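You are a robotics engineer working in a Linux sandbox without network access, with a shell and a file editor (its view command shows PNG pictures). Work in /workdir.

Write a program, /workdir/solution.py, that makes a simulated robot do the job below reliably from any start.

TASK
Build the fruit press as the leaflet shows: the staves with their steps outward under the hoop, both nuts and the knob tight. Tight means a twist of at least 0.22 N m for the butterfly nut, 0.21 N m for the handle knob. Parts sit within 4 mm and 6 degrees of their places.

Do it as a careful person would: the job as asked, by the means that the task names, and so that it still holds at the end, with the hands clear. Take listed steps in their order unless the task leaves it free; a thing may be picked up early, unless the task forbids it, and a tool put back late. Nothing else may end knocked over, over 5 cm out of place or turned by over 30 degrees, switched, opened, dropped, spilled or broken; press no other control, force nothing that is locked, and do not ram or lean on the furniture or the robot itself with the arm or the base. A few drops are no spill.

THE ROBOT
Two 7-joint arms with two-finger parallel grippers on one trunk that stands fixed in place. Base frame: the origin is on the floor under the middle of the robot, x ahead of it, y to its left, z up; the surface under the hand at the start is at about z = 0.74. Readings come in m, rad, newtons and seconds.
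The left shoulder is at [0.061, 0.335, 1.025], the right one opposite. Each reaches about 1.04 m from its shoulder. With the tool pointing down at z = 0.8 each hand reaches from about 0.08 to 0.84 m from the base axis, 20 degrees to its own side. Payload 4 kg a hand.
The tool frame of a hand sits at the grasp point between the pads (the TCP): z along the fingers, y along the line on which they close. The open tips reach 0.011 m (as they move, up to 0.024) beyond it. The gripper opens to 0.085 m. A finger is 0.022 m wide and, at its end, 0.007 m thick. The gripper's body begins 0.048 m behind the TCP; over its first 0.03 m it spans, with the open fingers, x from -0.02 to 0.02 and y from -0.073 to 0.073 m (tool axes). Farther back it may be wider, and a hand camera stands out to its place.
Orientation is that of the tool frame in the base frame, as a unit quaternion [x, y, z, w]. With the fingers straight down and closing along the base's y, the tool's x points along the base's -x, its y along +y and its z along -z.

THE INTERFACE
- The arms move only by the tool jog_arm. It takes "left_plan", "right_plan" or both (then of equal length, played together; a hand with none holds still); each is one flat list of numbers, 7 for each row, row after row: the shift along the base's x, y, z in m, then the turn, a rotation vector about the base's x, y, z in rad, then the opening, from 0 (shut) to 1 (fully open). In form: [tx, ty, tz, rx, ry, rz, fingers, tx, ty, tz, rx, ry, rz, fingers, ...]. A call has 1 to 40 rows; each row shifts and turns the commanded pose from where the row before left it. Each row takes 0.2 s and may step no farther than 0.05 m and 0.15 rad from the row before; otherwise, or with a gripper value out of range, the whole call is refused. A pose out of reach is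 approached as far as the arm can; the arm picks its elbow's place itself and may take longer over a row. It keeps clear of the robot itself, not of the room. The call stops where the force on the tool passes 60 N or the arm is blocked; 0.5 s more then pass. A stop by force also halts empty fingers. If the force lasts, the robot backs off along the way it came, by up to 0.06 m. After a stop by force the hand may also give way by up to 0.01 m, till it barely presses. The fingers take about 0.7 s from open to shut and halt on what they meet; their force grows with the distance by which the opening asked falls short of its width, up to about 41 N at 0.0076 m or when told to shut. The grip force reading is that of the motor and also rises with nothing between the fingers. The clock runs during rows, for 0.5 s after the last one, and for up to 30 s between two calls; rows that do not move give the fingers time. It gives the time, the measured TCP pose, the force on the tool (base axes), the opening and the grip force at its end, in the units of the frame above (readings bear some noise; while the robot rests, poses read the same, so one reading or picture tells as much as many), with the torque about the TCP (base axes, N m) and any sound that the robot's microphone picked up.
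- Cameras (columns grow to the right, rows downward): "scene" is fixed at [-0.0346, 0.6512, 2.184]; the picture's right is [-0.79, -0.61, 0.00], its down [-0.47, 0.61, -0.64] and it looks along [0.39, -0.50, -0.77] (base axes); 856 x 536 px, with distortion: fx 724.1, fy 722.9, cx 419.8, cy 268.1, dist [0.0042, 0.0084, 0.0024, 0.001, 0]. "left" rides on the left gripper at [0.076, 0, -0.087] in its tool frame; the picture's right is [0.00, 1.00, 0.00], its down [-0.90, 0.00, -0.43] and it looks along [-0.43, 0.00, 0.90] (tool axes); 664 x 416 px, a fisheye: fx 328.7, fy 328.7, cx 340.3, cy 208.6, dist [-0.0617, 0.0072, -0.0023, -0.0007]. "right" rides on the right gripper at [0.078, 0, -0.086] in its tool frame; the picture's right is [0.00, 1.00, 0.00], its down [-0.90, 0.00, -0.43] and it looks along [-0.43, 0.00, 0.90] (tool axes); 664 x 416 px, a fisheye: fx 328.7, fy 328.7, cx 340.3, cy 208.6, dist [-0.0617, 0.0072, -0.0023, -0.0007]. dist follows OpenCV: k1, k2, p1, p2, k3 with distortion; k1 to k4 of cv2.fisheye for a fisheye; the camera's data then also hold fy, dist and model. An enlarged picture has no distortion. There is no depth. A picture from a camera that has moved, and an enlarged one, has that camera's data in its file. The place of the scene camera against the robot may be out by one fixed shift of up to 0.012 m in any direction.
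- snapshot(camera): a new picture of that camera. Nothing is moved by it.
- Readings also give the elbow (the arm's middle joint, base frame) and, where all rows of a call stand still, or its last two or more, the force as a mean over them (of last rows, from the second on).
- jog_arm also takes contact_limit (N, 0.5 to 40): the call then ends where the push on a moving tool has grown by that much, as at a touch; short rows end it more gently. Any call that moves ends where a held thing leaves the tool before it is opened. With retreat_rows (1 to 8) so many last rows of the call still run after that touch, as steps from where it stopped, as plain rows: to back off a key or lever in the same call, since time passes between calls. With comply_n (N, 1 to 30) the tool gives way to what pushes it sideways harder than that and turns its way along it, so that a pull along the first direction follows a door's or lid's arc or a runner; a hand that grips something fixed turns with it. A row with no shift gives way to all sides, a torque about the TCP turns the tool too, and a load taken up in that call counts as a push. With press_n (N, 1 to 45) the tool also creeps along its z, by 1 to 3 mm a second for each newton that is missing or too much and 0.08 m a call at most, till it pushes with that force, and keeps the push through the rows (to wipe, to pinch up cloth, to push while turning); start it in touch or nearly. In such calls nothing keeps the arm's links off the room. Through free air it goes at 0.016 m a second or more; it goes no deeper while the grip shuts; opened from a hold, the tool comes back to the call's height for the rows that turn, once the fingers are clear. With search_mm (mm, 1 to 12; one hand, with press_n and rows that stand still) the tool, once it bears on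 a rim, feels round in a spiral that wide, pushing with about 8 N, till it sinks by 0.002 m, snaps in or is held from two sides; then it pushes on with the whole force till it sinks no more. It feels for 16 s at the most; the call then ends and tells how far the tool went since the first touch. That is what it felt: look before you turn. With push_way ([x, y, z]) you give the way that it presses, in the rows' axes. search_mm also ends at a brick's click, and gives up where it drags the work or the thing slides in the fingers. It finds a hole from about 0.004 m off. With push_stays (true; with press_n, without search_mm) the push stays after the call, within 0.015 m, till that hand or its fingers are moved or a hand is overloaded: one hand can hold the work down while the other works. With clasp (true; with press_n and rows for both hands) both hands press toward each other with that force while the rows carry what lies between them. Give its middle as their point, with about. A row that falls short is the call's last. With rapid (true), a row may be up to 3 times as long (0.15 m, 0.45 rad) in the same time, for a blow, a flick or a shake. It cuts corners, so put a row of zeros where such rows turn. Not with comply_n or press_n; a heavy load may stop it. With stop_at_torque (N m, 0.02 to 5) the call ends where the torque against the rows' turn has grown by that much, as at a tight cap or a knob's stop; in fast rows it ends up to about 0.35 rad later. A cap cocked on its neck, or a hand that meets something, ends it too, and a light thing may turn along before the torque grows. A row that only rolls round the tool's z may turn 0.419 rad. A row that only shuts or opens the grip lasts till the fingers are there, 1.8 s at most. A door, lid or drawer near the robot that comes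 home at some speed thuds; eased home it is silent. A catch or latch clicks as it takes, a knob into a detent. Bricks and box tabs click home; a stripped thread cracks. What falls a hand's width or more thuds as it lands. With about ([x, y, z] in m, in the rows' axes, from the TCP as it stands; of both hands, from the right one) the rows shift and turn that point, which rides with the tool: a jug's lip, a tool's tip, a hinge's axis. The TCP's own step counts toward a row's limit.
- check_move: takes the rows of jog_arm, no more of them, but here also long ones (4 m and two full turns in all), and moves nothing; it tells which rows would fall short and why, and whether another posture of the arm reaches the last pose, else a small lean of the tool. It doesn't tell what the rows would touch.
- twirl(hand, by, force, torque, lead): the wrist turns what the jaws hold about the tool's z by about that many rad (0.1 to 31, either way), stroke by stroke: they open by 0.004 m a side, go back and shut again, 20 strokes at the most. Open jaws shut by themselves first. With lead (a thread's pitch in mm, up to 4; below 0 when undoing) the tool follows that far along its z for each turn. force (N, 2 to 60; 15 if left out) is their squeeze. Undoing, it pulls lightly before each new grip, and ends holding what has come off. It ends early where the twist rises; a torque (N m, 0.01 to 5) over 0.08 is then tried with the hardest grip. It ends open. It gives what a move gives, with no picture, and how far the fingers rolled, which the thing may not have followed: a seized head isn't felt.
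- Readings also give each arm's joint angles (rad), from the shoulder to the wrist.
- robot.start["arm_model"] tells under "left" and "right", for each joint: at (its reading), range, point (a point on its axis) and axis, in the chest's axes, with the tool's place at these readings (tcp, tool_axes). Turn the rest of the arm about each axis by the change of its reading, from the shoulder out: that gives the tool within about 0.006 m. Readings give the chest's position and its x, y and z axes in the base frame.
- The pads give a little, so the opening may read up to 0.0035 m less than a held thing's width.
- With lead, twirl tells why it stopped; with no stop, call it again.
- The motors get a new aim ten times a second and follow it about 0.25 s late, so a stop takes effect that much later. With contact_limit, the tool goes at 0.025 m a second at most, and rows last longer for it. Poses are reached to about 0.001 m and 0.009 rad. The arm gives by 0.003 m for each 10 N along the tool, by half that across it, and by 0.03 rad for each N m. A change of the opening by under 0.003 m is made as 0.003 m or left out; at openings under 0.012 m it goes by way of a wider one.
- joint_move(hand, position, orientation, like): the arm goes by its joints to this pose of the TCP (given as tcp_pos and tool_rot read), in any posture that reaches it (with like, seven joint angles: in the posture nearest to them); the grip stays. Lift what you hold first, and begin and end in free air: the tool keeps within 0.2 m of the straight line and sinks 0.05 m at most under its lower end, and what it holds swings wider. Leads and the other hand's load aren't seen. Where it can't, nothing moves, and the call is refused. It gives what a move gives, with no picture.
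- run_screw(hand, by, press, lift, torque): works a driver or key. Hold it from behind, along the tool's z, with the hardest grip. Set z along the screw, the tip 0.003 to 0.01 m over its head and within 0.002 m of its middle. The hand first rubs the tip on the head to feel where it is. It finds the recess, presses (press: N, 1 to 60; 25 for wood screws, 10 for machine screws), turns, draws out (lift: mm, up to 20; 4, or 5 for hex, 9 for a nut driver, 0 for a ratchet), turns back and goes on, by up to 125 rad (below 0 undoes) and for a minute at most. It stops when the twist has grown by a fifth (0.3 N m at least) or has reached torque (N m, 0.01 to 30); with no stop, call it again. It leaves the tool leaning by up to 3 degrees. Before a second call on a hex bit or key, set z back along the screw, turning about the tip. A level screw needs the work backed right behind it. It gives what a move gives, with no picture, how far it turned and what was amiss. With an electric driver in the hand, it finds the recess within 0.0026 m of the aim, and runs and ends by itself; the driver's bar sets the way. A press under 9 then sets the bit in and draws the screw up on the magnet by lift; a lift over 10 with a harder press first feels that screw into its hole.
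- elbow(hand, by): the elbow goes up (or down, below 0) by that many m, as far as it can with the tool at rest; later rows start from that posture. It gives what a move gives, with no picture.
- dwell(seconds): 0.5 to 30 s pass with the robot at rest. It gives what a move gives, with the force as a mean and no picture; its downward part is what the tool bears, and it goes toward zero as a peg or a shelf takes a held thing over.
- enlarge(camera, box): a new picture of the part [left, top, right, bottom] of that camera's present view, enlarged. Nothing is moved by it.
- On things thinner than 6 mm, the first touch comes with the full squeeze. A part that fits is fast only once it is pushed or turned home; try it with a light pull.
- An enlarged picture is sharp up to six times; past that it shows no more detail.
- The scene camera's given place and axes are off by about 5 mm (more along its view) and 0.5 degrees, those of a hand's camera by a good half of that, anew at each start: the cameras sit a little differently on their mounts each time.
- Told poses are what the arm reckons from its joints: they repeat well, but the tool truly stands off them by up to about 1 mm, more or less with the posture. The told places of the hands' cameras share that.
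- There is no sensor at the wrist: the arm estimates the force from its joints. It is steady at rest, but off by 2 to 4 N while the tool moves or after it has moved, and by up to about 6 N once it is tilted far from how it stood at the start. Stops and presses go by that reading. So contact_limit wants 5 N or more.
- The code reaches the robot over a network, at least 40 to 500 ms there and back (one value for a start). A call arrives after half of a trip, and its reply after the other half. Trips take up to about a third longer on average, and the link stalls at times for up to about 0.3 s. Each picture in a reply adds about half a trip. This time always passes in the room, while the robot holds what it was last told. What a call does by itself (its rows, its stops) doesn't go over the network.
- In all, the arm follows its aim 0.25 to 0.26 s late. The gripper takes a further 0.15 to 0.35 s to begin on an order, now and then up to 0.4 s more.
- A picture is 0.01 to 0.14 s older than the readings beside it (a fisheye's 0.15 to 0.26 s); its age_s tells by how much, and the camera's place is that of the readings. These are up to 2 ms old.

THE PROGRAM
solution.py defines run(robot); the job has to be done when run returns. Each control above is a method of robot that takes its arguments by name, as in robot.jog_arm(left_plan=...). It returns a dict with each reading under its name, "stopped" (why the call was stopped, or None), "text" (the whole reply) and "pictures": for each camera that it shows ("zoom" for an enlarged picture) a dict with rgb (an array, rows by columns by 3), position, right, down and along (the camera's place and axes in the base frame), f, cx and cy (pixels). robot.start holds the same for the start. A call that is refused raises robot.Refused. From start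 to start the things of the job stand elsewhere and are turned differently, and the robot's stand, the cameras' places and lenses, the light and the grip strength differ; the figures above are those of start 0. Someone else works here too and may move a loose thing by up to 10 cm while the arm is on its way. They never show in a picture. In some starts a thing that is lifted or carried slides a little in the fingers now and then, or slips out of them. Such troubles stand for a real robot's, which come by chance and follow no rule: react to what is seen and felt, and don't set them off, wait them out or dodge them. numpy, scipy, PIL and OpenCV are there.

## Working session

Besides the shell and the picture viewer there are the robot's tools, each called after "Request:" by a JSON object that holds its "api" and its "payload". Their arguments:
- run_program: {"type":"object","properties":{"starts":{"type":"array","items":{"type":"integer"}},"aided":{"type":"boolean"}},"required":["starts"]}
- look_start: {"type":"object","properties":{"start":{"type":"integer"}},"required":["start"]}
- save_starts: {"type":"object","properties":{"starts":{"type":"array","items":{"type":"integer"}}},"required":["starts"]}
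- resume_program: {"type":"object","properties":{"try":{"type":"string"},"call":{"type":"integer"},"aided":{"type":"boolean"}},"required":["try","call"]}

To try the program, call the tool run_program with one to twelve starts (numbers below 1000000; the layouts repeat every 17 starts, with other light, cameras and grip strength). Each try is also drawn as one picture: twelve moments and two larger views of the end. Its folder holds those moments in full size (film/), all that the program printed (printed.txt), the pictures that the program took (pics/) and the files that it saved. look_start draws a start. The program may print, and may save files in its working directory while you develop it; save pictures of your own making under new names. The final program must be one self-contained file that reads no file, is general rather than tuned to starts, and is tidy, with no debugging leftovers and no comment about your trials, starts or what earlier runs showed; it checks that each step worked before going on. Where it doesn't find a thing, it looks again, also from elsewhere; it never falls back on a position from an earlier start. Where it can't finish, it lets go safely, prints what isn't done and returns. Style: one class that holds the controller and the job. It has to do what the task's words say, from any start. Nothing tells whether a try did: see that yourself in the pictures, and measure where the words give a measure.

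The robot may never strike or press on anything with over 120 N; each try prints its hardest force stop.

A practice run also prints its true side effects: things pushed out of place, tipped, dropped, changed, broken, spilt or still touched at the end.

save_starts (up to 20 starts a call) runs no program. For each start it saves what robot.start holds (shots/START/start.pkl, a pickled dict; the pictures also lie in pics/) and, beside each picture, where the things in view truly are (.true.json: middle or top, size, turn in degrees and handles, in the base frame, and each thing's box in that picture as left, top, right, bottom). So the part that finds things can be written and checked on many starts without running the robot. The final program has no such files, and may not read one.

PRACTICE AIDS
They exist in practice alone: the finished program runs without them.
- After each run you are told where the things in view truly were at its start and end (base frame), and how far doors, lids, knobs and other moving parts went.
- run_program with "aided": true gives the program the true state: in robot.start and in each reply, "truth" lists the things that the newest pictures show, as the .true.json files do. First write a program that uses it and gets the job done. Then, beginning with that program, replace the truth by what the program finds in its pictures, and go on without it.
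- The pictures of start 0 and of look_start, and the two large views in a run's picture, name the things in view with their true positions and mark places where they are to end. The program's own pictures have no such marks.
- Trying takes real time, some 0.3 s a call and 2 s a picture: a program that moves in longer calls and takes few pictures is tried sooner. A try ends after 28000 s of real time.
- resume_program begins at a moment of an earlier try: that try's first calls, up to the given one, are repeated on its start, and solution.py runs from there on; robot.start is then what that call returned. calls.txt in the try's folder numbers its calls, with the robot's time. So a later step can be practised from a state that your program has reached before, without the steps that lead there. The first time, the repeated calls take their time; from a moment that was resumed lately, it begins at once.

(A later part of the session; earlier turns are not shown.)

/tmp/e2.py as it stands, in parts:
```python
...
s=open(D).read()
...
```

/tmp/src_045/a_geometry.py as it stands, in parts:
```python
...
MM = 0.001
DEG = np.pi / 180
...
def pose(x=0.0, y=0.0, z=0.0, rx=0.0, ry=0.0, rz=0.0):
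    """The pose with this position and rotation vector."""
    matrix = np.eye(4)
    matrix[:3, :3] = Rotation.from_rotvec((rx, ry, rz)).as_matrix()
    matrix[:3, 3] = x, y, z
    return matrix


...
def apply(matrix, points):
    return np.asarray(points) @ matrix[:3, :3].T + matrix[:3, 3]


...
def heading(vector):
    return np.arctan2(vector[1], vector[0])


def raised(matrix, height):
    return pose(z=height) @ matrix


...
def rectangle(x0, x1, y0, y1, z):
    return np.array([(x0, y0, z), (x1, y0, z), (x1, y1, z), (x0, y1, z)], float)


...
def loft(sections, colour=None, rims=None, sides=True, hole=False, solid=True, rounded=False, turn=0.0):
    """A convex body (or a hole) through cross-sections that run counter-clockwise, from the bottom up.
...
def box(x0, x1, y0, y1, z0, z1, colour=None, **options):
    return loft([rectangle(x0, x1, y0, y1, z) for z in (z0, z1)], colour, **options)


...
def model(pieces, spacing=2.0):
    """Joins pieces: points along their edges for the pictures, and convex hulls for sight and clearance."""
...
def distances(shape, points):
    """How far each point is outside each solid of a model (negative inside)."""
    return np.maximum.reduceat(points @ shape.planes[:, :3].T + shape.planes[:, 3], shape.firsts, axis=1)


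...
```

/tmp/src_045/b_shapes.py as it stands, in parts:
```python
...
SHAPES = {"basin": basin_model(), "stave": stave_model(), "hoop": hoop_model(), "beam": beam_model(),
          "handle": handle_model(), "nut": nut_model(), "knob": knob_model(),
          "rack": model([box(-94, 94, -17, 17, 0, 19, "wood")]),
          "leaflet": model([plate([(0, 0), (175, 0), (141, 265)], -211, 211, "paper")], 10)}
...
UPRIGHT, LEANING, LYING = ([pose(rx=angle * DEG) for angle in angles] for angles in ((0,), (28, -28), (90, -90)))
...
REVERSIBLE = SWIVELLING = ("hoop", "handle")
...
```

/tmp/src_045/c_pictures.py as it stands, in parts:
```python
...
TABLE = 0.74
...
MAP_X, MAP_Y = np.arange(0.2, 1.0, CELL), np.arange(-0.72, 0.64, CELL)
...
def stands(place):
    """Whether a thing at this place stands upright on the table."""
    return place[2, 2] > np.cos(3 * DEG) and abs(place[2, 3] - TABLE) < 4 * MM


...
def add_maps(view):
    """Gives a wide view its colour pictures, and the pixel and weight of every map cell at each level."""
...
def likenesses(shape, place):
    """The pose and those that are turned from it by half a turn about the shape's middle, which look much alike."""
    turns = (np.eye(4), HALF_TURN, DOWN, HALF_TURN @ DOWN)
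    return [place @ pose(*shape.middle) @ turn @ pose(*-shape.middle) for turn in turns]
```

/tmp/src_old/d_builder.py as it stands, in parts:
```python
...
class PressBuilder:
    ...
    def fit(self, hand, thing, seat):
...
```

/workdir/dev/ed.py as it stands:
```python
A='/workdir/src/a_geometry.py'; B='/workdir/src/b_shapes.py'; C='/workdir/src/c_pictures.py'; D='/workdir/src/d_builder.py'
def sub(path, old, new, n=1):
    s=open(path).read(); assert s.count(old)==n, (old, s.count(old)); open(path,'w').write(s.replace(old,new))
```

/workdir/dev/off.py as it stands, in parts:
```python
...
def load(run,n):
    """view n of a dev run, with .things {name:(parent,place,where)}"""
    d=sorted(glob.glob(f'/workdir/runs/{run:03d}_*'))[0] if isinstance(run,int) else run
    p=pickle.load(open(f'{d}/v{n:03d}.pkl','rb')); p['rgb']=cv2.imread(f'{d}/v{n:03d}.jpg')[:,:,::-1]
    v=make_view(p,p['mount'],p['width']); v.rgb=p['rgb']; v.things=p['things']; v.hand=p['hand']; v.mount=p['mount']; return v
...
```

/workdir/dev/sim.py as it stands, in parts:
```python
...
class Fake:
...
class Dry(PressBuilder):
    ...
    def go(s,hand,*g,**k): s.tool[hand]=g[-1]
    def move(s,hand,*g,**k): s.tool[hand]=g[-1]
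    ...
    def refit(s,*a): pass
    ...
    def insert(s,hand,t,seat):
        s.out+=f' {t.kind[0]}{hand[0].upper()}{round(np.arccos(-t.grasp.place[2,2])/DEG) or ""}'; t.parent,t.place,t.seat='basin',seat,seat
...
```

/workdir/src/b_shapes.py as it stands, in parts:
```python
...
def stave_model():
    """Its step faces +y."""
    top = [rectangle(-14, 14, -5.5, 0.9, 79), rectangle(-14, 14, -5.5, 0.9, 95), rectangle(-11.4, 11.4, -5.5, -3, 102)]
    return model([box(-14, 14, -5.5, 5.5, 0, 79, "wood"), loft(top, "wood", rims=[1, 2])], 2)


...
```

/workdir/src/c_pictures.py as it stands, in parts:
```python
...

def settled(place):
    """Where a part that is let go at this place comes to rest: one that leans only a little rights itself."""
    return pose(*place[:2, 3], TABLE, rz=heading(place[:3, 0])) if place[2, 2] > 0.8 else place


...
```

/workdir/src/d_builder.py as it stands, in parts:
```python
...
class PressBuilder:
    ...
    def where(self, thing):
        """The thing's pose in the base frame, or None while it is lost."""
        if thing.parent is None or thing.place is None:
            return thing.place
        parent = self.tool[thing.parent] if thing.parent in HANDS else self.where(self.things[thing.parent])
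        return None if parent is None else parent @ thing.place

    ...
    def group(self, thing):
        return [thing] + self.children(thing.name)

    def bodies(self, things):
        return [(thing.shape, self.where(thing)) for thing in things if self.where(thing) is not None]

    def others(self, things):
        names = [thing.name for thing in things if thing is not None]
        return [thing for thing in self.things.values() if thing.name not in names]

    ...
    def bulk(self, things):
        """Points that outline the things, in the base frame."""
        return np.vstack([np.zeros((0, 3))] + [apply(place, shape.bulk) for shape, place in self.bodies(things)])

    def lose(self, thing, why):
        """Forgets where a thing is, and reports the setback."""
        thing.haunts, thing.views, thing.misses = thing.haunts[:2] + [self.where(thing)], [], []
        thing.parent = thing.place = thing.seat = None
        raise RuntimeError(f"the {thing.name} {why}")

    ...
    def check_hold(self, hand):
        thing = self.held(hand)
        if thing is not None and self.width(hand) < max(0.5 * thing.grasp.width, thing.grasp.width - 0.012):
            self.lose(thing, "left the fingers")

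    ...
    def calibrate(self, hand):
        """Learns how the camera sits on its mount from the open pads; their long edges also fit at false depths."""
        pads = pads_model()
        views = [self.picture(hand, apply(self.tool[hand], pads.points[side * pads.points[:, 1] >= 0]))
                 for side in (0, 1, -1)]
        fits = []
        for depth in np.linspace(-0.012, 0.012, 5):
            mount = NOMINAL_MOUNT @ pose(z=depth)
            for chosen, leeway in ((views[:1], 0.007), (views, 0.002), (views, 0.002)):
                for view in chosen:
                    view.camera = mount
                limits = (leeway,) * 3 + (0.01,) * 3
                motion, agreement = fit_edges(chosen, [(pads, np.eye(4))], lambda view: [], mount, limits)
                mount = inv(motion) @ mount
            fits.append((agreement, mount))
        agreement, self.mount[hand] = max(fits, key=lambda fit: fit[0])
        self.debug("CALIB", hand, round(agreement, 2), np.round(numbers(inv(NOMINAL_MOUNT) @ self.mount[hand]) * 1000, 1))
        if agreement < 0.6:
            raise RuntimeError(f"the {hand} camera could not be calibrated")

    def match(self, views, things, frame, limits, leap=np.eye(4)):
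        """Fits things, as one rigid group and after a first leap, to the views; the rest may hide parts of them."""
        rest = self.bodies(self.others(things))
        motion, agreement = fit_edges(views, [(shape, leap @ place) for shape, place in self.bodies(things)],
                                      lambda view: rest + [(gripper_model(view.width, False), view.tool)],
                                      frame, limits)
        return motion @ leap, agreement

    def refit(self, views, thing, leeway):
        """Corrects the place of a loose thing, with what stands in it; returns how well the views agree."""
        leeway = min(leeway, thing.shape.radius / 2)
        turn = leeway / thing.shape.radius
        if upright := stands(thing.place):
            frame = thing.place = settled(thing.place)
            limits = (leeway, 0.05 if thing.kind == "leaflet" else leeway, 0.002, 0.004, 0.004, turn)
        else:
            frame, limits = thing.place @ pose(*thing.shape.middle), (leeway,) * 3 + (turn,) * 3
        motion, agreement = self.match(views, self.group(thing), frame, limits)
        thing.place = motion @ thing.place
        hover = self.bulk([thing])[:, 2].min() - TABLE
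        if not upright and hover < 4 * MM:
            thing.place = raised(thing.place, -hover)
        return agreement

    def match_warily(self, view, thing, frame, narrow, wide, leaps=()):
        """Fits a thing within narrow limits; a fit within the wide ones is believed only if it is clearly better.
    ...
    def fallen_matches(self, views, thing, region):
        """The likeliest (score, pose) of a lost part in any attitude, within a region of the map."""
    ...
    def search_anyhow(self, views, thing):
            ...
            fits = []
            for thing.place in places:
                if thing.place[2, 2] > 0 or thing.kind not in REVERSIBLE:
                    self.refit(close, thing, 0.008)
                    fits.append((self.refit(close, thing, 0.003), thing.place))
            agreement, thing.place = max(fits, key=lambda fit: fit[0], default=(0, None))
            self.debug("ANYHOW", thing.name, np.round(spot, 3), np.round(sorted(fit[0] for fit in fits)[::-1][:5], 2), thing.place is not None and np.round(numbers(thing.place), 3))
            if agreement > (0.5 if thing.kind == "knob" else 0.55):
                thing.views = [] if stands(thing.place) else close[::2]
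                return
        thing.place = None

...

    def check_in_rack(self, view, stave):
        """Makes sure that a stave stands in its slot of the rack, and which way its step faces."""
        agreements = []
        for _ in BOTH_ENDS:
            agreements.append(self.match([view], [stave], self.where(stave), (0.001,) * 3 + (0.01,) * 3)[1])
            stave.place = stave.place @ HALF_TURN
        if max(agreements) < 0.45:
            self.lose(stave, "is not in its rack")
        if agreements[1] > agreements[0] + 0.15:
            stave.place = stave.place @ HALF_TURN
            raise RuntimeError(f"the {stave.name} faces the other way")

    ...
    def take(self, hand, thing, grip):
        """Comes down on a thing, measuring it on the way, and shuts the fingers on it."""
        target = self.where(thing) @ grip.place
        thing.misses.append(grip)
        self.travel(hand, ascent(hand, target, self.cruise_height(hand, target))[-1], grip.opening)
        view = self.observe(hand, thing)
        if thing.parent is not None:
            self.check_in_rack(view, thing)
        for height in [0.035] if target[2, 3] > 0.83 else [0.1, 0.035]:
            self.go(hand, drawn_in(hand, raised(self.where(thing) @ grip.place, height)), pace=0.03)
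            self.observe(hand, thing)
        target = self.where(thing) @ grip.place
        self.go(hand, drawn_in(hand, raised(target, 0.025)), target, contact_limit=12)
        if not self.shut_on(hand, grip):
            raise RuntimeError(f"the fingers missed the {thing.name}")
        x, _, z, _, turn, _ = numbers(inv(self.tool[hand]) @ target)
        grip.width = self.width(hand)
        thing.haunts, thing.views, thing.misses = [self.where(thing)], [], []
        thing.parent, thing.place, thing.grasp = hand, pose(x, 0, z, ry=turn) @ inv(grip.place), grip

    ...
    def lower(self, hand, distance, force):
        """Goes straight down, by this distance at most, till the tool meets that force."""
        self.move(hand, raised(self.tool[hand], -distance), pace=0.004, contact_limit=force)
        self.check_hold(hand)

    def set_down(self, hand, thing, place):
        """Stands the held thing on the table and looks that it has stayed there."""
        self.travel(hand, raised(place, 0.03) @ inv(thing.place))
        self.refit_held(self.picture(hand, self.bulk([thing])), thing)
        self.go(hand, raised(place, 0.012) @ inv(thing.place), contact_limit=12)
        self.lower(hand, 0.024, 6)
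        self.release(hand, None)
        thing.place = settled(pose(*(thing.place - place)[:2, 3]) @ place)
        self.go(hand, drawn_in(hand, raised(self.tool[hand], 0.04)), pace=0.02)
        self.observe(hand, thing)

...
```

View /tmp/a.png

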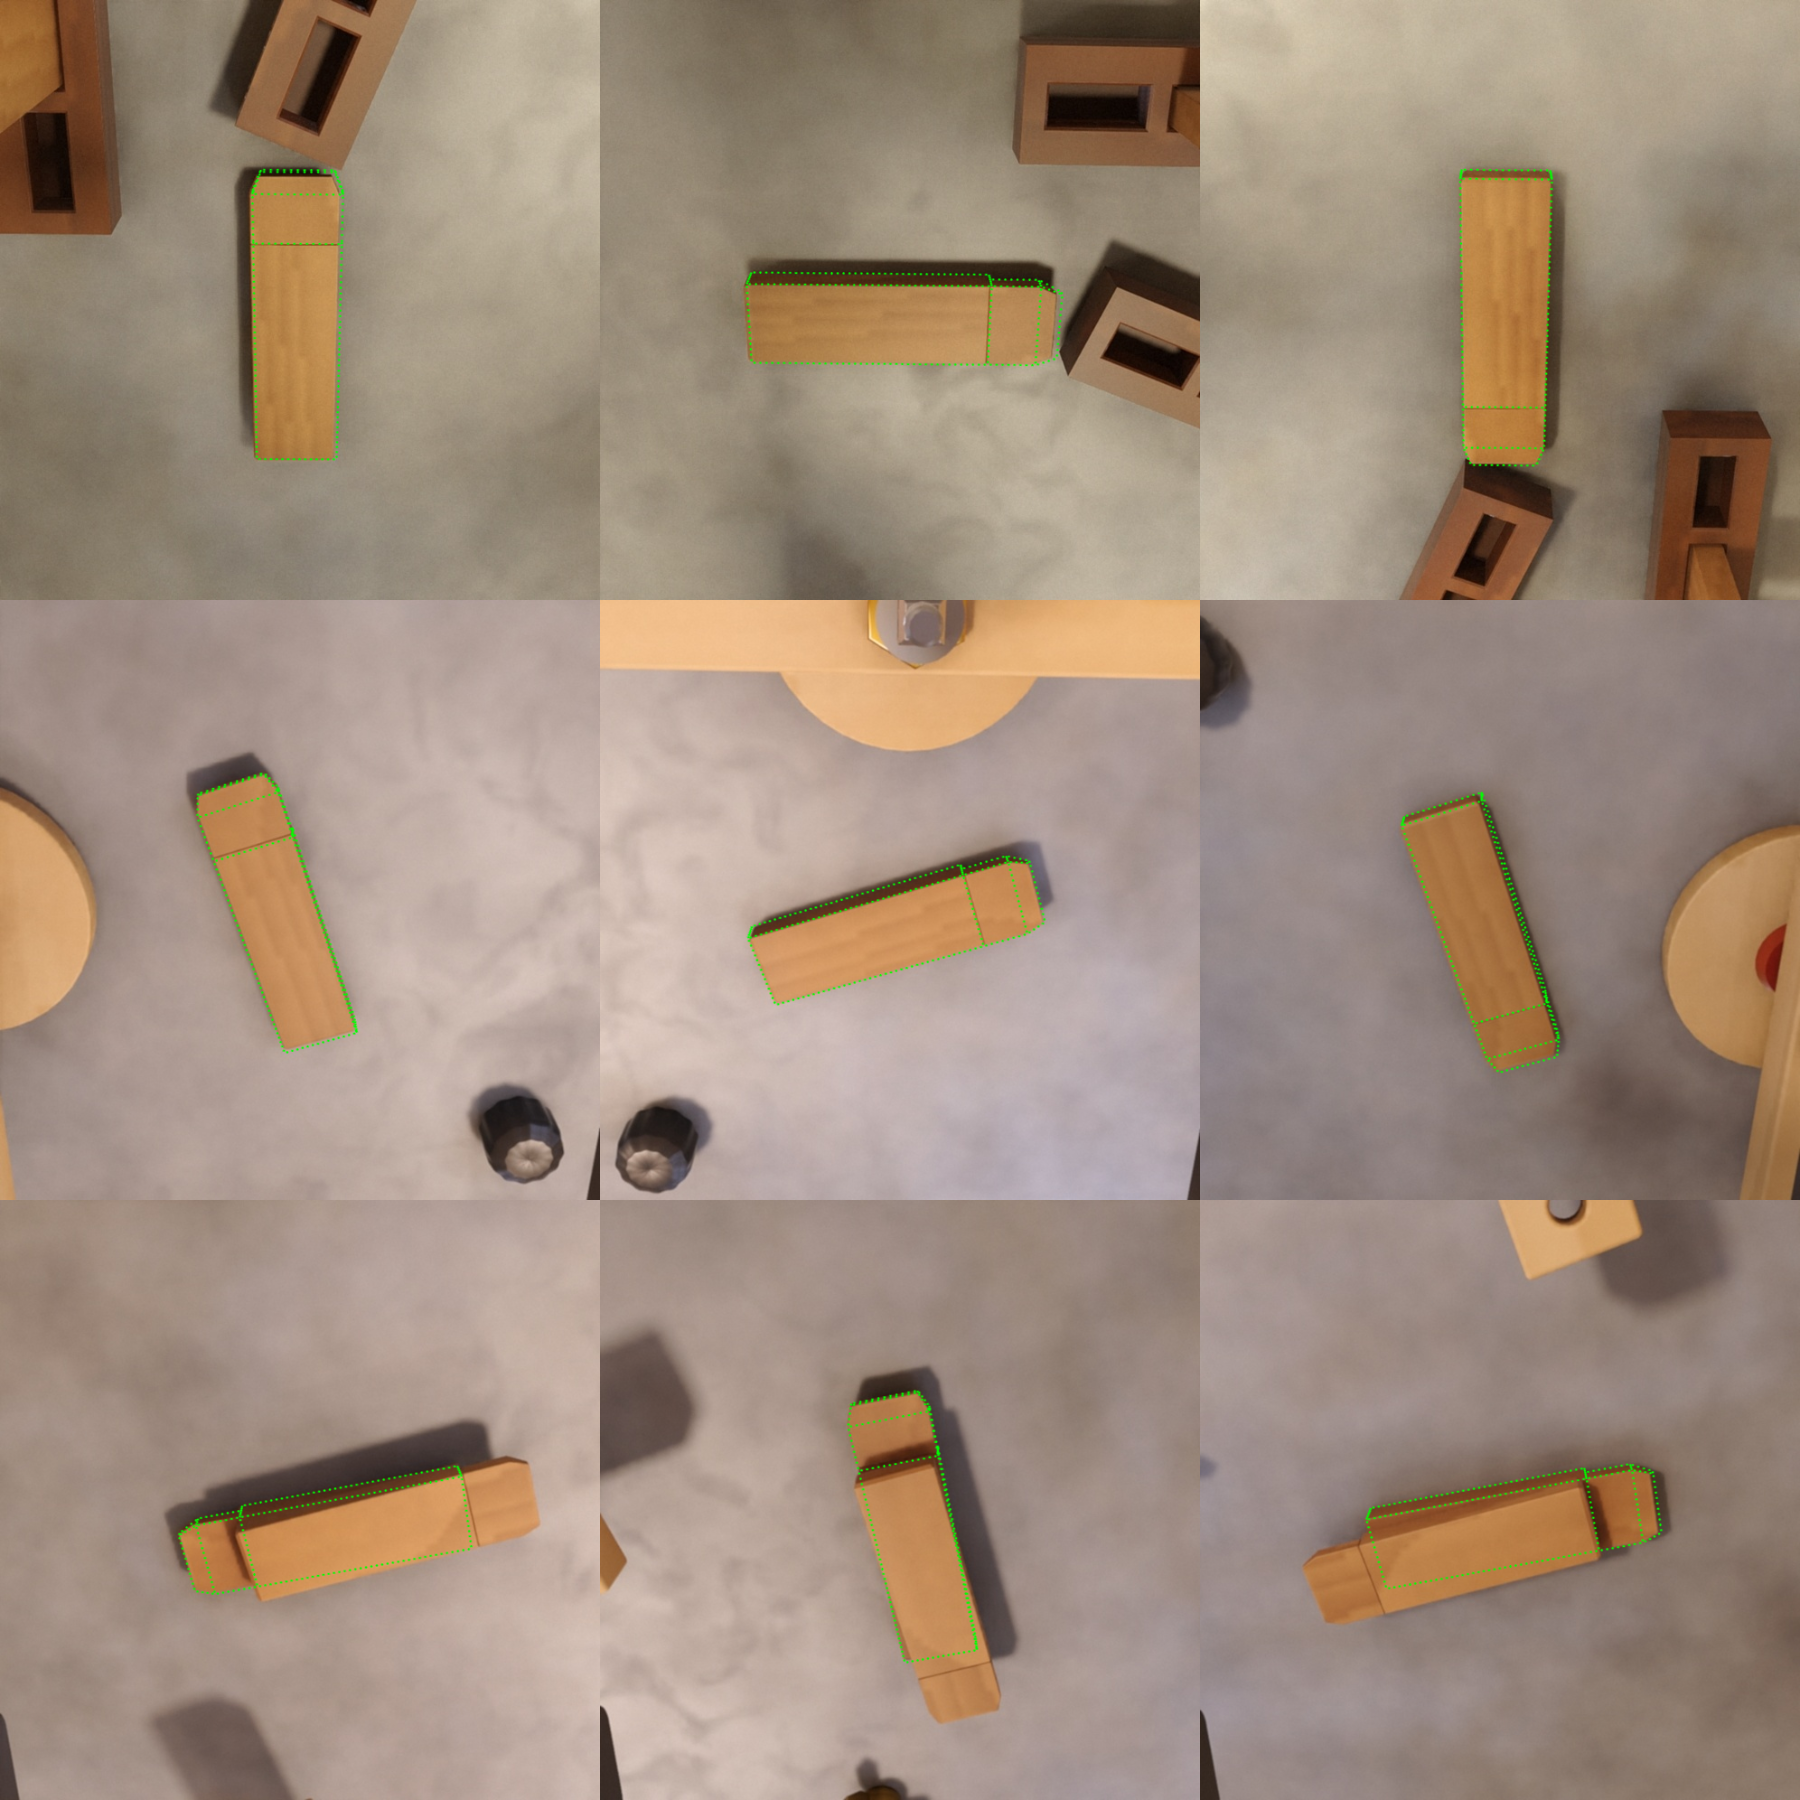

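```bash
cd /workdir; sed -n 505,530p runs/049_start140/log.txt | cut -c1-170; sed -n 541,548p runs/049_start140/log.txt | cut -c1-170;  sed -n 600,640p runs/049_start140/log.txt | cut -c1-150
```

```text
    v198 fit stave 2+0 ag 0.42 n 155 d [ -1.    0.1  -1.8  -0.2 -32.9   1.5]
#495 t960 jog_a l n2 {'contact_limit': 12} [0.4747, -0.2028, 0.7806] F [0.0, 1.5, -0.4] w 0.0281 q 0.7 1.3 -1.0 0.6 0.9 1.5 -0.1 el 1.12 
#496 t962 jog_a l n9 {'contact_limit': 6} [0.4753, -0.2035, 0.7801] F [0.3, 0.7, -0.2] w 0.0281 q 0.7 1.3 -1.0 0.6 0.9 1.5 -0.1 el 1.12 STOP in row 4 (left hand): limit w
#497 t963 jog_a l n1  [0.4753, -0.2035, 0.78] F [0.3, 0.4, -0.6] w 0.04 q 0.7 1.3 -1.0 0.6 0.9 1.5 -0.1 el 1.12 
#498 t965 jog_a l n5  [0.4748, -0.2031, 0.8202] F [0.7, 0.2, -2.1] w 0.04 q 0.7 1.3 -1.0 0.6 0.9 1.6 -0.1 el 1.14 
    v199 fit stave 2+0 ag 0.35 n 155 d [-0.1 -0.  -0.2  0.6 -5.5  2.4]
#500 t973 jog_a l n35  [0.4196, 0.4785, 1.0796] F [1.6, 0.6, -1.3] w 0.04 q -1.0 0.3 -0.7 1.5 0.2 1.4 -1.4 el 1.43 
#501 t974 jog_a l n2  [0.4205, 0.4801, 1.0801] F [1.8, 1.4, -2.2] w 0.04 q -1.0 0.3 -0.7 1.5 0.2 1.4 -1.4 el 1.43 
#502 t976 jog_a r n2  [0.4196, -0.4802, 1.0802] F [0.8, -1.4, -0.3] w 0.0852 q -0.3 0.2 0.1 1.5 -0.0 1.4 -1.2 el 1.44 
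#503 t979 jog_a r n12  [0.4917, -0.2321, 0.9564] F [1.8, -1.9, 0.2] w 0.0464 q 0.5 0.5 -0.2 1.8 0.8 1.1 -2.1 el 1.4 
    v200 fit stave 2+0 ag 0.44 n 157 d [  0.2   1.5   1.7 -36.3 -12.5  -1.4]
#505 t981 jog_a r n6  [0.4908, -0.2311, 0.8691] F [1.2, -0.3, 0.8] w 0.0464 q 0.5 0.6 -0.1 1.9 0.8 1.0 -2.3 el 1.37 
    v201 fit stave 2+0 ag 0.41 n 157 d [  0.1   1.8   1.  -43.2  -1.9  -1.2]
#507 t984 jog_a r n6  [0.4912, -0.2315, 0.8056] F [1.7, 1.3, 0.8] w 0.0464 q 0.5 0.7 -0.1 1.9 0.9 0.8 -2.4 el 1.35 
    v202 fit stave 2+0 ag 0.37 n 143 d [ -0.1   2.6  -0.5 -19.8  25.7  12.2]
#509 t986 jog_a r n3 {'contact_limit': 12} [0.4919, -0.233, 0.772] F [1.0, 0.3, 1.9] w 0.0464 q 0.5 0.8 -0.1 1.9 0.9 0.7 -2.4 el 1.33 
#510 t988 jog_a r n1  [0.4922, -0.2328, 0.7723] F [0.9, 0.1, 1.9] w 0.0281 q 0.5 0.8 -0.1 1.9 0.9 0.7 -2.4 el 1.33 
#511 t990 jog_a r n2  [0.4917, -0.2325, 0.7899] F [1.8, 0.9, 0.0] w 0.0281 q 0.5 0.7 -0.1 1.9 0.9 0.7 -2.4 el 1.34 
#512 t998 jog_a r n40  [0.4798, -0.2419, 0.823] F [0.7, -1.0, 10.3] w 0.0281 q 0.5 1.0 -0.5 1.9 1.3 1.4 0.2 el 1.27 
    v203 fit stave 2+0 ag 0.41 n 112 d [ 0.2  0.1  0.1  0.1  0.9 -0.7]
    v203 fit stave 2+0 ag 0.47 n 112 d [ 1.5 -0.  -0.3  0.3  4.9 -0.4]
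#514 t1000 jog_a r n2 {'contact_limit': 12} [0.481, -0.2426, 0.8218] F [1.8, 0.0, -1.1] w 0.0281 q 0.5 1.0 -0.5 1.9 1.3 1.4 0.2 el 1.27 STOP in row 1 (right hand): limit 
    SETBACK the right hand was stopped: stopped in row 1 (right hand): the force on the tool changed by as much as was asked; the commanded pose now lies on the row's lin
#515 t1001 jog_a l n1  [0.4202, 0.4801, 1.0802] F [1.6, 0.8, -1.4] w 0.04 q -1.0 0.3 -0.7 1.5 0.2 1.4 -1.4 el 1.43 
#516 t1002 jog_a r n1  [0.4799, -0.2418, 0.8219] F [2.0, 0.4, -0.3] w 0.0281 q 0.5 0.9 -0.5 1.9 1.3 1.4 0.2 el 1.27 
#517 t1010 jog_a r n39  [0.6102, -0.1407, 1.0305] F [0.1, 0.3, 1.2] w 0.0281 q 0.3 0.7 -0.2 0.9 0.1 1.6 -2.0 el 1.35 
#533 t1038 jog_a l n9  [0.4208, 0.4792, 1.0805] F [1.7, 1.0, -2.1] w 0.0848 q -1.0 0.3 -0.7 1.5 0.2 1.4 -1.4 el 1.43 
#534 t1039 jog_a l n2  [0.4194, 0.4799, 1.0803] F [1.8, 1.6, -2.1] w 0.0848 q -1.0 0.3 -0.7 1.5 0.2 1.4 -1.4 el 1.43 
#535 t1044 jog_a r n19  [0.5699, -0.4587, 0.8215] F [0.4, 2.1, 5.6] w 0.0281 q -0.8 1.0 -0.1 1.6 -1.0 1.1 -0.7 el 1.26 
    v210 fit stave 2+0 ag 0.51 n 112 d [ 0.2 -0.1  0.2 -0.   1.7  0.5]
    v210 fit stave 2+0 ag 0.49 n 112 d [ 1.1 -0.   0.1 -0.1 11.1  0.6]
#537 t1046 jog_a r n2 {'contact_limit': 12} [0.5704, -0.4594, 0.8205] F [0.1, 2.3, 2.6] w 0.0281 q -0.8 1.0 -0.1 1.6 -1.0 1.1 -0.7 el 1.26 STOP in row 1 (right hand): lim
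    SETBACK the right hand was stopped: stopped in row 1 (right hand): the force on the tool changed by as much as was asked; the commanded pose now lies on the row's lin
#538 t1046 jog_a l n1  [0.4194, 0.4799, 1.0804] F [1.6, 1.0, -2.3] w 0.0848 q -1.0 0.3 -0.7 1.5 0.2 1.4 -1.4 el 1.43 
    v231 fit stave 2+0 ag 0.81 n 114 d [  1.7  -0.1  -4.2   0.6 155.3  -1. ]
    v231 fit stave 2+0 ag 0.71 n 114 d [ -0.    0.   -4.8  -0.1 226.1   0.2]
    v231 fit stave 2+0 ag 0.59 n 136 d [ -0.1   0.   -2.1  -0.3 331.7   0.6]
    v231 fit stave 2+0 ag 0.39 n 167 d [ -0.5   0.   -1.1  -0.2 458.    0.1]
    v231 fit stave 2+0 ag 0.40 n 167 d [ -0.2   0.   -2.2  -0.1 459.3  -0.1]
#598 t1153 jog_a r n5 {'contact_limit': 12} [0.5703, -0.457, 0.819] F [1.3, 0.4, 1.4] w 0.0281 q -0.8 1.0 -0.0 1.6 -1.0 1.2 -0.6 el 1.25 STOP in row 3
    SETBACK the right hand was stopped: stopped in row 3 (right hand): the arm was blocked (hand on something outside); the commanded pose is now the 
#599 t1154 jog_a l n1  [0.4501, 0.469, 1.0806] F [1.2, 0.8, -2.1] w 0.0848 q -1.0 0.4 -1.0 1.4 0.3 1.5 -1.5 el 1.42 
#600 t1155 jog_a r n1  [0.5703, -0.457, 0.819] F [1.2, 0.6, 1.3] w 0.0281 q -0.8 1.0 -0.0 1.6 -1.0 1.2 -0.6 el 1.25 
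#601 t1156 jog_a r n19  [0.5701, -0.4565, 0.8336] F [1.8, 1.2, 0.5] w 0.0281 q -0.8 1.0 -0.0 1.6 -1.0 1.2 -0.6 el 1.26 STOP in row 3 (right hand): the
    SETBACK the right hand was stopped: stopped in row 3 (right hand): the arm was blocked (hand on something outside); the commanded pose is now the 
#602 t1157 jog_a l n1  [0.4501, 0.4691, 1.0806] F [1.1, 1.1, -1.6] w 0.0848 q -1.0 0.4 -1.0 1.4 0.3 1.5 -1.5 el 1.42 
#603 t1158 jog_a r n1  [0.57, -0.4564, 0.8336] F [1.7, 1.1, 0.6] w 0.0281 q -0.8 1.0 -0.0 1.6 -1.0 1.2 -0.6 el 1.26 
#604 t1162 jog_a r n19  [0.6101, -0.1404, 1.0301] F [0.1, -0.5, -0.9] w 0.0281 q 0.4 0.7 0.1 0.9 -0.1 1.5 -1.9 el 1.35 
#606 t1166 jog_a r n11  [0.4198, -0.3002, 1.06] F [-1.0, 1.6, -2.4] w 0.0281 q 0.2 0.1 0.2 1.7 -0.0 1.3 -1.6 el 1.44 
#608 t1169 jog_a r n11  [0.5995, -0.4799, 1.0497] F [-0.5, -0.1, -1.1] w 0.0281 q -0.1 0.6 0.3 1.0 -0.2 1.5 -1.2 el 1.37 
#610 t1171 jog_a l n3  [0.4194, 0.4799, 1.0802] F [1.9, 1.9, -1.8] w 0.0848 q -1.1 0.3 -1.0 1.5 0.3 1.5 -1.4 el 1.43 
#611 t1172 joint l n0 {'position': [0.41974491671832964, 0.47803311171673, 1.0738540737619608], 'like': [-1.0, 0.302, -0.8274999999999999, 1.513375, 0
      TEXT stops so far: 2
#612 t1174 joint l n0 {'position': [0.42011166938192435, 0.4766355977171265, 1.0699762949498282], 'like': [-0.9000000000000001, 0.28600000000000003, -
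      TEXT stops so far: 2
#613 t1175 joint l n0 {'position': [0.42037029985377306, 0.47556166258358057, 1.0679745655656299], 'like': [-0.8, 0.27, -0.5625, 1.518125, 0.15375, 1.
      TEXT stops so far: 2
#614 t1176 joint l n0 {'position': [0.42087616743481665, 0.47477146306560747, 1.0677366391417522], 'like': [-0.7000000000000001, 0.254, -0.42999999999
      TEXT stops so far: 2
#615 t1177 joint l n0 {'position': [0.4215559401242285, 0.4742278779477993, 1.0691368487877781], 'like': [-0.6000000000000001, 0.238, -0.2974999999999
      TEXT stops so far: 2
#616 t1179 joint l n0 {'position': [0.4224113251483753, 0.47390202475505583, 1.0720379894627734], 'like': [-0.5, 0.222, -0.16499999999999992, 1.52525,
      TEXT stops so far: 2
#617 t1180 joint l n0 {'position': [0.42342372859700256, 0.47377743634668035, 1.0762927891931127], 'like': [-0.4, 0.20600000000000002, -0.032499999999
      TEXT stops so far: 2
#618 t1181 joint l n0 {'position': [0.42455951138249903, 0.47385282500964687, 1.0817450351607487], 'like': [-0.3, 0.19, 0.1, 1.53, -0.02, 1.42, -1.15]
      TEXT stops so far: 2
#619 t1182 jog_a l n2  [0.4201, 0.4798, 1.0807] F [3.3, 1.7, -2.6] w 0.0848 q -0.3 0.2 0.1 1.5 -0.0 1.4 -1.2 el 1.44 
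#620 t1185 jog_a r n9  [0.4202, -0.4799, 1.0795] F [2.3, 0.7, 0.0] w 0.0281 q -0.1 0.2 0.3 1.5 -0.1 1.4 -1.1 el 1.44 
#621 t1186 jog_a r n2  [0.4206, -0.48, 1.0805] F [2.3, 0.3, -0.1] w 0.0281 q -0.1 0.2 0.3 1.5 -0.1 1.4 -1.1 el 1.44 
#622 t1190 jog_a l n15  [0.6106, 0.0999, 1.0298] F [0.1, 2.2, -1.8] w 0.0848 q 0.4 0.7 -0.0 0.8 0.0 1.6 -2.0 el 1.34 
#624 t1193 jog_a l n11  [0.4195, 0.2494, 1.0606] F [1.6, 0.1, 0.0] w 0.0848 q 0.2 0.1 0.0 1.6 -0.0 1.3 -1.8 el 1.44 
#626 t1196 jog_a l n11  [0.6007, 0.4195, 1.0502] F [-0.8, 0.7, 0.0] w 0.0848 q -0.1 0.6 0.1 1.0 -0.0 1.5 -1.4 el 1.38 
SURVEY edge 0.326 {'leaflet': [0.816, 0.12, -0.0], 'basin': [0.55, 0.017, -0.094], 'beam': [0.622, -0.238, 1.745], 'rack 1': [0.699, 0.299, 2.248], 'r
#628 t1200 jog_a l n9  [0.4203, 0.4795, 1.0803] F [1.5, 1.3, -0.8] w 0.0848 q -0.3 0.2 0.1 1.5 -0.0 1.4 -1.1 el 1.44 
```

```bash
cd /workdir; cp -r src /tmp/src_049; cat > /tmp/e1.py <<'EOF'
import sys; sys.path.insert(0,'/workdir/dev')
from ed import *
sub(B,'''    """Its step faces +y."""
    top = [rectangle(-14, 14, -5.5, 0.9, 79), rectangle(-14, 14, -5.5, 0.9, 95), rectangle(-11.4, 11.4, -5.5, -3, 102)]
    return model([box(-14, 14, -5.5, 5.5, 0, 79, "wood"), loft(top, "wood", rims=[1, 2])], 2)
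''','''    """Its step faces +y; on its flat back only a seam shows."""
    top = loft([rectangle(-14, 14, -5.5, 0.9, 79), rectangle(-14, 14, -5.5, 0.9, 95),
                rectangle(-11.4, 11.4, -5.5, -3, 102)], "wood", rims=[1, 2])
    top.edges = top.edges[norm(top.edges[:, 6:9] - top.edges[:, 9:12], axis=1) > 0.01]
    return model([box(-14, 14, -5.5, 5.5, 0, 79, "wood"), top], 2)
''')
sub(C,'''def settled(place):''','''def lies_flat(place):
    """Whether a stave at this place lies on the table on one of its broad faces."""
    return abs(place[2, 1]) > np.cos(3 * DEG) and abs(place[2, 3] - TABLE - 5.5 * MM) < 4 * MM


def laid_flat(place):
    """The poses in which a stave lies flat along the line of this one, with either face up and either end ahead."""
    shape = SHAPES["stave"]
    spot = pose(*apply(place, shape.middle)[:2], TABLE + 5.5 * MM, rz=heading(place[:3, 2]) + 90 * DEG)
    return likenesses(shape, spot @ LYING[0] @ pose(*-shape.middle))


def settled(place):''')
sub(D,'''        else:
            frame, limits = thing.place @ pose(*thing.shape.middle), (leeway,) * 3 + (turn,) * 3
        motion, agreement = self.match(views, self.group(thing), frame, limits)
        thing.place = motion @ thing.place
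        hover = self.bulk([thing])[:, 2].min() - TABLE
        if not upright and hover < 4 * MM:
            thing.place = raised(thing.place, -hover)
        return agreement
''','''        elif thing.kind == "stave" and lies_flat(thing.place):
            frame, limits = thing.place @ pose(*thing.shape.middle), (leeway, 0.002, leeway, 0.004, turn, 0.004)
        else:
            frame, limits = thing.place @ pose(*thing.shape.middle), (leeway,) * 3 + (turn,) * 3
        motion, agreement = self.match(views, self.group(thing), frame, limits)
        thing.place = motion @ thing.place
        hover = self.bulk([thing])[:, 2].min() - TABLE
        if not upright and hover < 4 * MM:
            thing.place = raised(thing.place, -hover)
        return 0.0 if self.taken_for_another(thing) else agreement

    def taken_for_another(self, thing):
        """Whether a loose thing has been put in the very place of another one of its kind."""
        middle = apply(thing.place, [thing.shape.middle])
        return any(shape is thing.shape and distances(shape, apply(inv(place), middle)).min() < 0
                   for shape, place in self.bodies(self.others([thing])))

    def fit_closely(self, views, thing, place):
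        """How well enlarged views bear out a lost thing near a pose, and the pose that they give it.

        The views disagree a little. Only a stave that lies flat is pinned well enough to be judged by each alone.
        """
        thing.place = place
        self.refit(views, thing, 0.008)
        agreement = self.refit(views, thing, 0.003)
        if agreement > 0 and thing.kind == "stave" and lies_flat(thing.place):
            frame, limits = thing.place @ pose(*thing.shape.middle), (0.0015,) * 3 + (0.004, 0.015, 0.004)
            agreement = np.mean([self.match([view], [thing], frame, limits)[1] for view in views])
        return agreement, thing.place
''')
sub(D,'''            fits = []
            for thing.place in places:
                if thing.place[2, 2] > 0 or thing.kind not in REVERSIBLE:
                    self.refit(close, thing, 0.008)
                    fits.append((self.refit(close, thing, 0.003), thing.place))
            agreement, thing.place''','''            fits = [self.fit_closely(close, thing, place) for place in places
                    if place[2, 2] > 0 or thing.kind not in REVERSIBLE]
            if thing.kind == "stave":
                lying = [fit for fit in fits if abs(fit[1][2, 2]) < 0.5]
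                for _, fitted in sorted(lying, key=lambda fit: fit[0])[-2:]:
                    fits += [self.fit_closely(close, thing, place) for place in laid_flat(fitted)]
            agreement, thing.place''')
sub(D,'''                thing.views = [] if stands(thing.place) else close[::2]
''','''                resting = stands(thing.place) or (thing.kind == "stave" and lies_flat(thing.place))
                thing.views = [] if resting else close[::2]
''')
sub(D,'''        self.go(hand, raised(place, 0.012) @ inv(thing.place), contact_limit=12)
        self.lower(hand, 0.024, 6)
''','''        if not self.move(hand, raised(place, 0.012) @ inv(thing.place), contact_limit=12):
            self.lower(hand, 0.024, 6)
        self.check_hold(hand)
''')
EOF
python3 /tmp/e1.py; cat > dev/ly4.py <<'EOF'
from sim import *
import pickle,sys
cases=[c for c in pickle.load(open('cases.pkl','rb')) if c[0] not in ('031_start2','045_start130')]
sel=sys.argv[1]
class B(PressBuilder):
    def debug(s,*a): s.last=a
    def look_round(s,spot,r): return s.wide,s.close
for k,(run,name,first,spot,sc,p) in enumerate(cases):
    if k%2!=int(sel) or (run=='049_start140' and first>246): continue
    d='/workdir/runs/'+run
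    b=B(Fake()); b.close=[load(d,first+k) for k in (1,3,5)]; b.wide=[add_maps(load(d,first+k)) for k in (0,2,4)]
    for n,(par,pl,w) in b.close[0].things.items(): b.things[n].parent,b.things[n].place=None,w
    b.tabletop=(MAP_X>0.3)[:,None]&(np.abs(MAP_Y)<0.55)
    t=b.things[name]; t.place=None; S=t.shape; t0=time.time()
    spot=apply(pose(*p),S.middle)
    region=b.tabletop&(np.hypot(MAP_X[:,None]-spot[0],MAP_Y-spot[1])<S.radius+0.02)
    places=[q for _,pl in b.fallen_matches(b.wide,t,region) for q in likenesses(S,pl)]
    fits=[b.fit_closely(b.close,t,pl) for pl in places]
    free=max(f[0] for f in fits)
    lying=[f for f in fits if abs(f[1][2,2])<0.5]; more=[]
    for _,f in sorted(lying,key=lambda f:f[0])[-2:]: more+=[b.fit_closely(b.close,t,pl) for pl in laid_flat(f)]
    a,pl=max(fits+more,key=lambda f:f[0])
    print(run,first,'old',sc,'free',round(free,2),'flat',np.round([f[0] for f in more],2),'=>',round(a,2),lies_flat(pl),'up' if pl[2,1]>0 else 'down',np.round(apply(pl,S.middle)*1000,1),round(heading(pl[:3,2]),2),round(time.time()-t0),flush=True)
EOF
cd dev; (python3 ly4.py 0 > /tmp/l0.txt 2>&1 &  python3 ly4.py 1 > /tmp/l1.txt 2>&1; wait); sort /tmp/l0.txt /tmp/l1.txt
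```

```text
030_start14 21 old 0.65 free 0.71 flat [0.67 0.84 0.64 0.53 0.67 0.84 0.64 0.54] => 0.84 True down [406.6  74.2 745.5] 1.52 5
030_start16 59 old 0.84 free 0.78 flat [0.43 0.37 0.38 0.42 0.42 0.36 0.38 0.41] => 0.78 False up [455.4 195.7 754.2] -2.93 6
030_start5 136 old 0.81 free 0.85 flat [0.75 0.8  0.6  0.53 0.74 0.8  0.6  0.53] => 0.85 True down [608.6 119.6 746.9] -1.06 5
030_start5 155 old 0.77 free 0.8 flat [0.7  0.85 0.68 0.62 0.7  0.85 0.68 0.62] => 0.85 True down [568.8 196.4 745.5] 1.12 5
030_start5 80 old 0.77 free 0.57 flat [0.82 0.74 0.59 0.55 0.82 0.74 0.59 0.55] => 0.82 True up [667.3 166.7 745.5] -0.19 6
031_start12 32 old 0.66 free 0.62 flat [0.62 0.59 0.47 0.34 0.62 0.6  0.46 0.34] => 0.62 True up [541.4 197.8 745.5] 2.11 6
031_start14 26 old 0.81 free 0.85 flat [0.74 0.87 0.69 0.63 0.74 0.87 0.69 0.63] => 0.87 True down [472.5  74.3 745.5] -0.17 5
031_start5 26 old 0.7 free 0.44 flat [0.49 0.51 0.68 0.7  0.66 0.65 0.53 0.41] => 0.7 True up [518.1 303.4 745.5] -2.22 7
036_start53 75 old 0.7 free 0.73 flat [0.74 0.62 0.52 0.56 0.75 0.63 0.53 0.52] => 0.75 True up [658.8 107.6 745.5] -1.73 6
038_start53 7 old 0.79 free 0.82 flat [0.82 0.68 0.55 0.53 0.82 0.67 0.55 0.52] => 0.82 True up [662.3  99.9 745.5] -1.73 6
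039_start53 7 old 0.7 free 0.78 flat [0.78 0.67 0.5  0.43 0.78 0.68 0.5  0.44] => 0.78 True up [676.7  62.9 746. ] -1.73 7
040_start65 61 old 0.76 free 0.78 flat [0.78 0.72 0.61 0.55 0.78 0.73 0.61 0.54] => 0.78 True up [519.4 165.  745.5] -2.06 6
040_start65 78 old 0.8 free 0.81 flat [0.8  0.76 0.58 0.6  0.8  0.76 0.58 0.6 ] => 0.81 True up [520.6 116.4 745.9] -2.07 5
045_start128 53 old 0.76 free 0.75 flat [0.75 0.61 0.5  0.5  0.75 0.61 0.49 0.5 ] => 0.75 True up [597.3  39.8 745.5] -0.9 5
045_start129 58 old 0.68 free 0.75 flat [0.84 0.67 0.56 0.47 0.85 0.68 0.56 0.47] => 0.85 True up [504.8 461.7 745.5] -0.09 6
045_start131 35 old 0.66 free 0.64 flat [0.59 0.65 0.49 0.47 0.59 0.65 0.48 0.38] => 0.65 True down [668.5 183.9 745.5] 1.04 5
047_start130 10 old 0.79 free 0.76 flat [0.65 0.83 0.66 0.54 0.65 0.83 0.66 0.55] => 0.83 True down [535.7 370.4 745.5] 1.57 7
047_start130 53 old 0.8 free 0.7 flat [0.72 0.64 0.5  0.45 0.72 0.64 0.5  0.45] => 0.72 True up [532.1 224.1 745.5] -1.27 7
049_start133 34 old 0.46 free 0.8 flat [0.68 0.82 0.6  0.55 0.68 0.83 0.6  0.55] => 0.83 True down [520.6 339.  745.5] -1.57 6
049_start133 40 old 0.52 free 0.54 flat [0.64 0.81 0.64 0.54 0.65 0.81 0.66 0.54] => 0.81 True down [520.8 339.  745.5] -1.57 6
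049_start133 64 old 0.41 free 0.83 flat [0.55 0.58 0.8  0.63 0.62 0.8  0.57 0.55] => 0.83 True down [521.4 339.6 746.4] -1.56 6
049_start140 101 old 0.46 free 0.65 flat [0.42 0.52 0.69 0.6  0.6  0.7  0.51 0.42] => 0.7 True down [ 511.5 -254.2  745.5] -1.08 5
049_start140 127 old 0.66 free 0.76 flat [0.61 0.76 0.57 0.48 0.6  0.77 0.57 0.48] => 0.77 True down [631.5 137.3 745.5] 0.03 7
049_start140 133 old 0.46 free 0.52 flat [0.31 0.55 0.68 0.59 0.59 0.68 0.55 0.42] => 0.68 True down [ 511.6 -253.9  745.5] -1.08 6
049_start140 246 old 0.45 free 0.67 flat [0.38 0.49 0.37 0.34 0.35 0.37 0.3  0.29] => 0.67 False down [ 579.4 -442.2  755.2] -3.06 6
049_start140 36 old 0.5 free 0.46 flat [0.4  0.45 0.29 0.34 0.4  0.39 0.33 0.34] => 0.46 False down [689.6 225.9 756.7] -2.28 5
049_start140 42 old 0.5 free 0.48 flat [0.39 0.36 0.26 0.26 0.38 0.36 0.37 0.35] => 0.48 False down [689.4 227.7 750.6] -2.25 6
049_start140 77 old 0.47 free 0.66 flat [0.32 0.52 0.67 0.56 0.56 0.67 0.51 0.32] => 0.67 True down [ 511.6 -254.3  745.5] -1.08 7
049_start143 26 old 0.72 free 0.78 flat [0.45 0.46 0.32 0.36 0.45 0.47 0.38 0.35] => 0.78 False down [601.2 169.  757.7] -2.97 4
```

```bash
cd /workdir; cat > /tmp/e2.py <<'EOF'
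import sys; sys.path.insert(0,'/workdir/dev')
from ed import *
sub(D,'''    def check_in_rack(self, view, stave):
        """Makes sure that a stave stands in its slot of the rack, and which way its step faces."""''','''    def check_facing(self, view, stave):
        """Makes sure that a stave stands where it should, and which way its step faces."""''')
sub(D,'''            self.lose(stave, "is not in its rack")''','''            self.lose(stave, "does not stand where it did")''')
sub(D,'''        if thing.parent is not None:
            self.check_in_rack(view, thing)''','''        if thing.kind == "stave" and self.where(thing)[2, 2] > np.cos(3 * DEG):
            self.check_facing(view, thing)''')
EOF
python3 /tmp/e2.py; sed -n 92,104p runs/049_start133/log.txt | cut -c1-130; sed -n 200,211p runs/049_start140/log.txt | cut -c1-130; python3 - <<'EOF'
import pickle
for r,c in (('049_start133',84),('049_start140',193)):
    S=pickle.load(open(f'/workdir/runs/{r}/states.pkl','rb'))
    print(r,len(S))
EOF
```

```text
    v25 fit basin+2 ag 0.79 n 1852 d [ 0.6  0.7 -0.8  0.7 -0.1 -2.3]
#75 t159 jog_a l n22  [0.5209, 0.3729, 0.8855] F [0.3, -1.5, -0.2] w 0.0036 q -0.3 0.6 -0.3 1.7 0.2 0.9 -0.1 el 1.38 
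    v26 fit stave 5+0 ag 0.19 n 144 d [ 0.  -0.   0.   0.   0.1  0.1]
    v26 fit stave 5+0 ag 0.06 n 143 d [-0.4 -0.  -0.7 -0.2 -1.8  0.1]
    v26 fit stave 5+0 ag 0.25 n 147 d [-0.4 -0.   8.  -0.2 -5.1  0.1]
#77 t161 jog_a l n2 {'contact_limit': 12} [0.5208, 0.3724, 0.8677] F [0.3, -0.9, -0.3] w 0.0036 q -0.3 0.6 -0.3 1.7 0.2 0.9 -0.1 e
#78 t163 jog_a l n9 {'contact_limit': 6} [0.5207, 0.3719, 0.8614] F [0.3, -0.5, 0.3] w 0.0036 q -0.3 0.6 -0.3 1.7 0.2 0.9 -0.1 el 
#79 t164 jog_a l n1  [0.5209, 0.3719, 0.8614] F [0.4, -0.5, 0.2] w 0.0187 q -0.3 0.6 -0.3 1.7 0.2 0.9 -0.1 el 1.37 
#80 t166 jog_a l n5  [0.521, 0.3725, 0.9016] F [0.5, 0.4, -1.2] w 0.0187 q -0.3 0.5 -0.3 1.7 0.2 1.0 -0.1 el 1.39 
    v27 fit stave 5+0 ag 0.05 n 159 d [-2.9 -0.4 -0.1  0.  -0.1  0. ]
    SETBACK the stave 5 is not where it was
#82 t168 jog_a l n1  [0.521, 0.3725, 0.9014] F [0.4, 0.4, -1.2] w 0.0187 q -0.3 0.5 -0.3 1.7 0.2 1.0 -0.1 el 1.39 
#83 t168 jog_a r n1  [0.4503, -0.4995, 1.0797] F [-0.4, -1.1, 0.3] w 0.0853 q -0.5 0.3 -0.2 1.4 0.0 1.4 -1.2 el 1.43 
#184 t367 jog_a l n40  [0.4903, -0.2266, 0.8747] F [1.4, 1.4, -0.9] w 0.004 q 0.8 1.3 -0.9 0.4 0.9 1.6 1.5 el 1.16 
    v69 fit stave 4+0 ag 0.15 n 141 d [-0.   0.  -0.   0.3  0.  -0.2]
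    v69 fit stave 4+0 ag 0.12 n 142 d [ -0.2   0.   -0.3   0.1 -21.1  -0.1]
    v69 fit stave 4+0 ag 0.11 n 142 d [-0.8  0.   6.9  0.2  1.9 -0.4]
#186 t369 jog_a l n2 {'contact_limit': 12} [0.4907, -0.2299, 0.8618] F [0.7, 1.1, 3.9] w 0.004 q 0.8 1.3 -0.9 0.4 0.9 1.6 1.5 el 1
#187 t371 jog_a l n9 {'contact_limit': 6} [0.4905, -0.2299, 0.8617] F [1.3, 1.0, -0.6] w 0.0036 q 0.8 1.3 -0.9 0.4 0.9 1.6 1.5 el 
#188 t372 jog_a l n1  [0.4903, -0.2288, 0.8616] F [1.3, 0.6, -1.8] w 0.0187 q 0.8 1.3 -0.9 0.4 0.9 1.6 1.5 el 1.15 
#189 t374 jog_a l n6  [0.4873, -0.2251, 0.9018] F [0.8, 0.8, -1.0] w 0.0187 q 0.8 1.2 -0.9 0.4 0.9 1.7 1.5 el 1.17 
    v70 fit stave 4+0 ag 0.05 n 207 d [ 0.  -0.1 -0.   0.   0.  -1.8]
    SETBACK the stave 4 is not where it was
#191 t375 jog_a l n1  [0.4873, -0.225, 0.9015] F [0.8, 0.8, -1.0] w 0.0187 q 0.8 1.2 -0.9 0.4 0.9 1.7 1.5 el 1.17 
#192 t376 jog_a r n1  [0.4498, -0.4994, 1.0805] F [-1.0, 0.6, 0.1] w 0.0852 q -0.4 0.3 0.1 1.4 -0.0 1.4 -1.1 el 1.43 
049_start133 613
049_start140 1195
```

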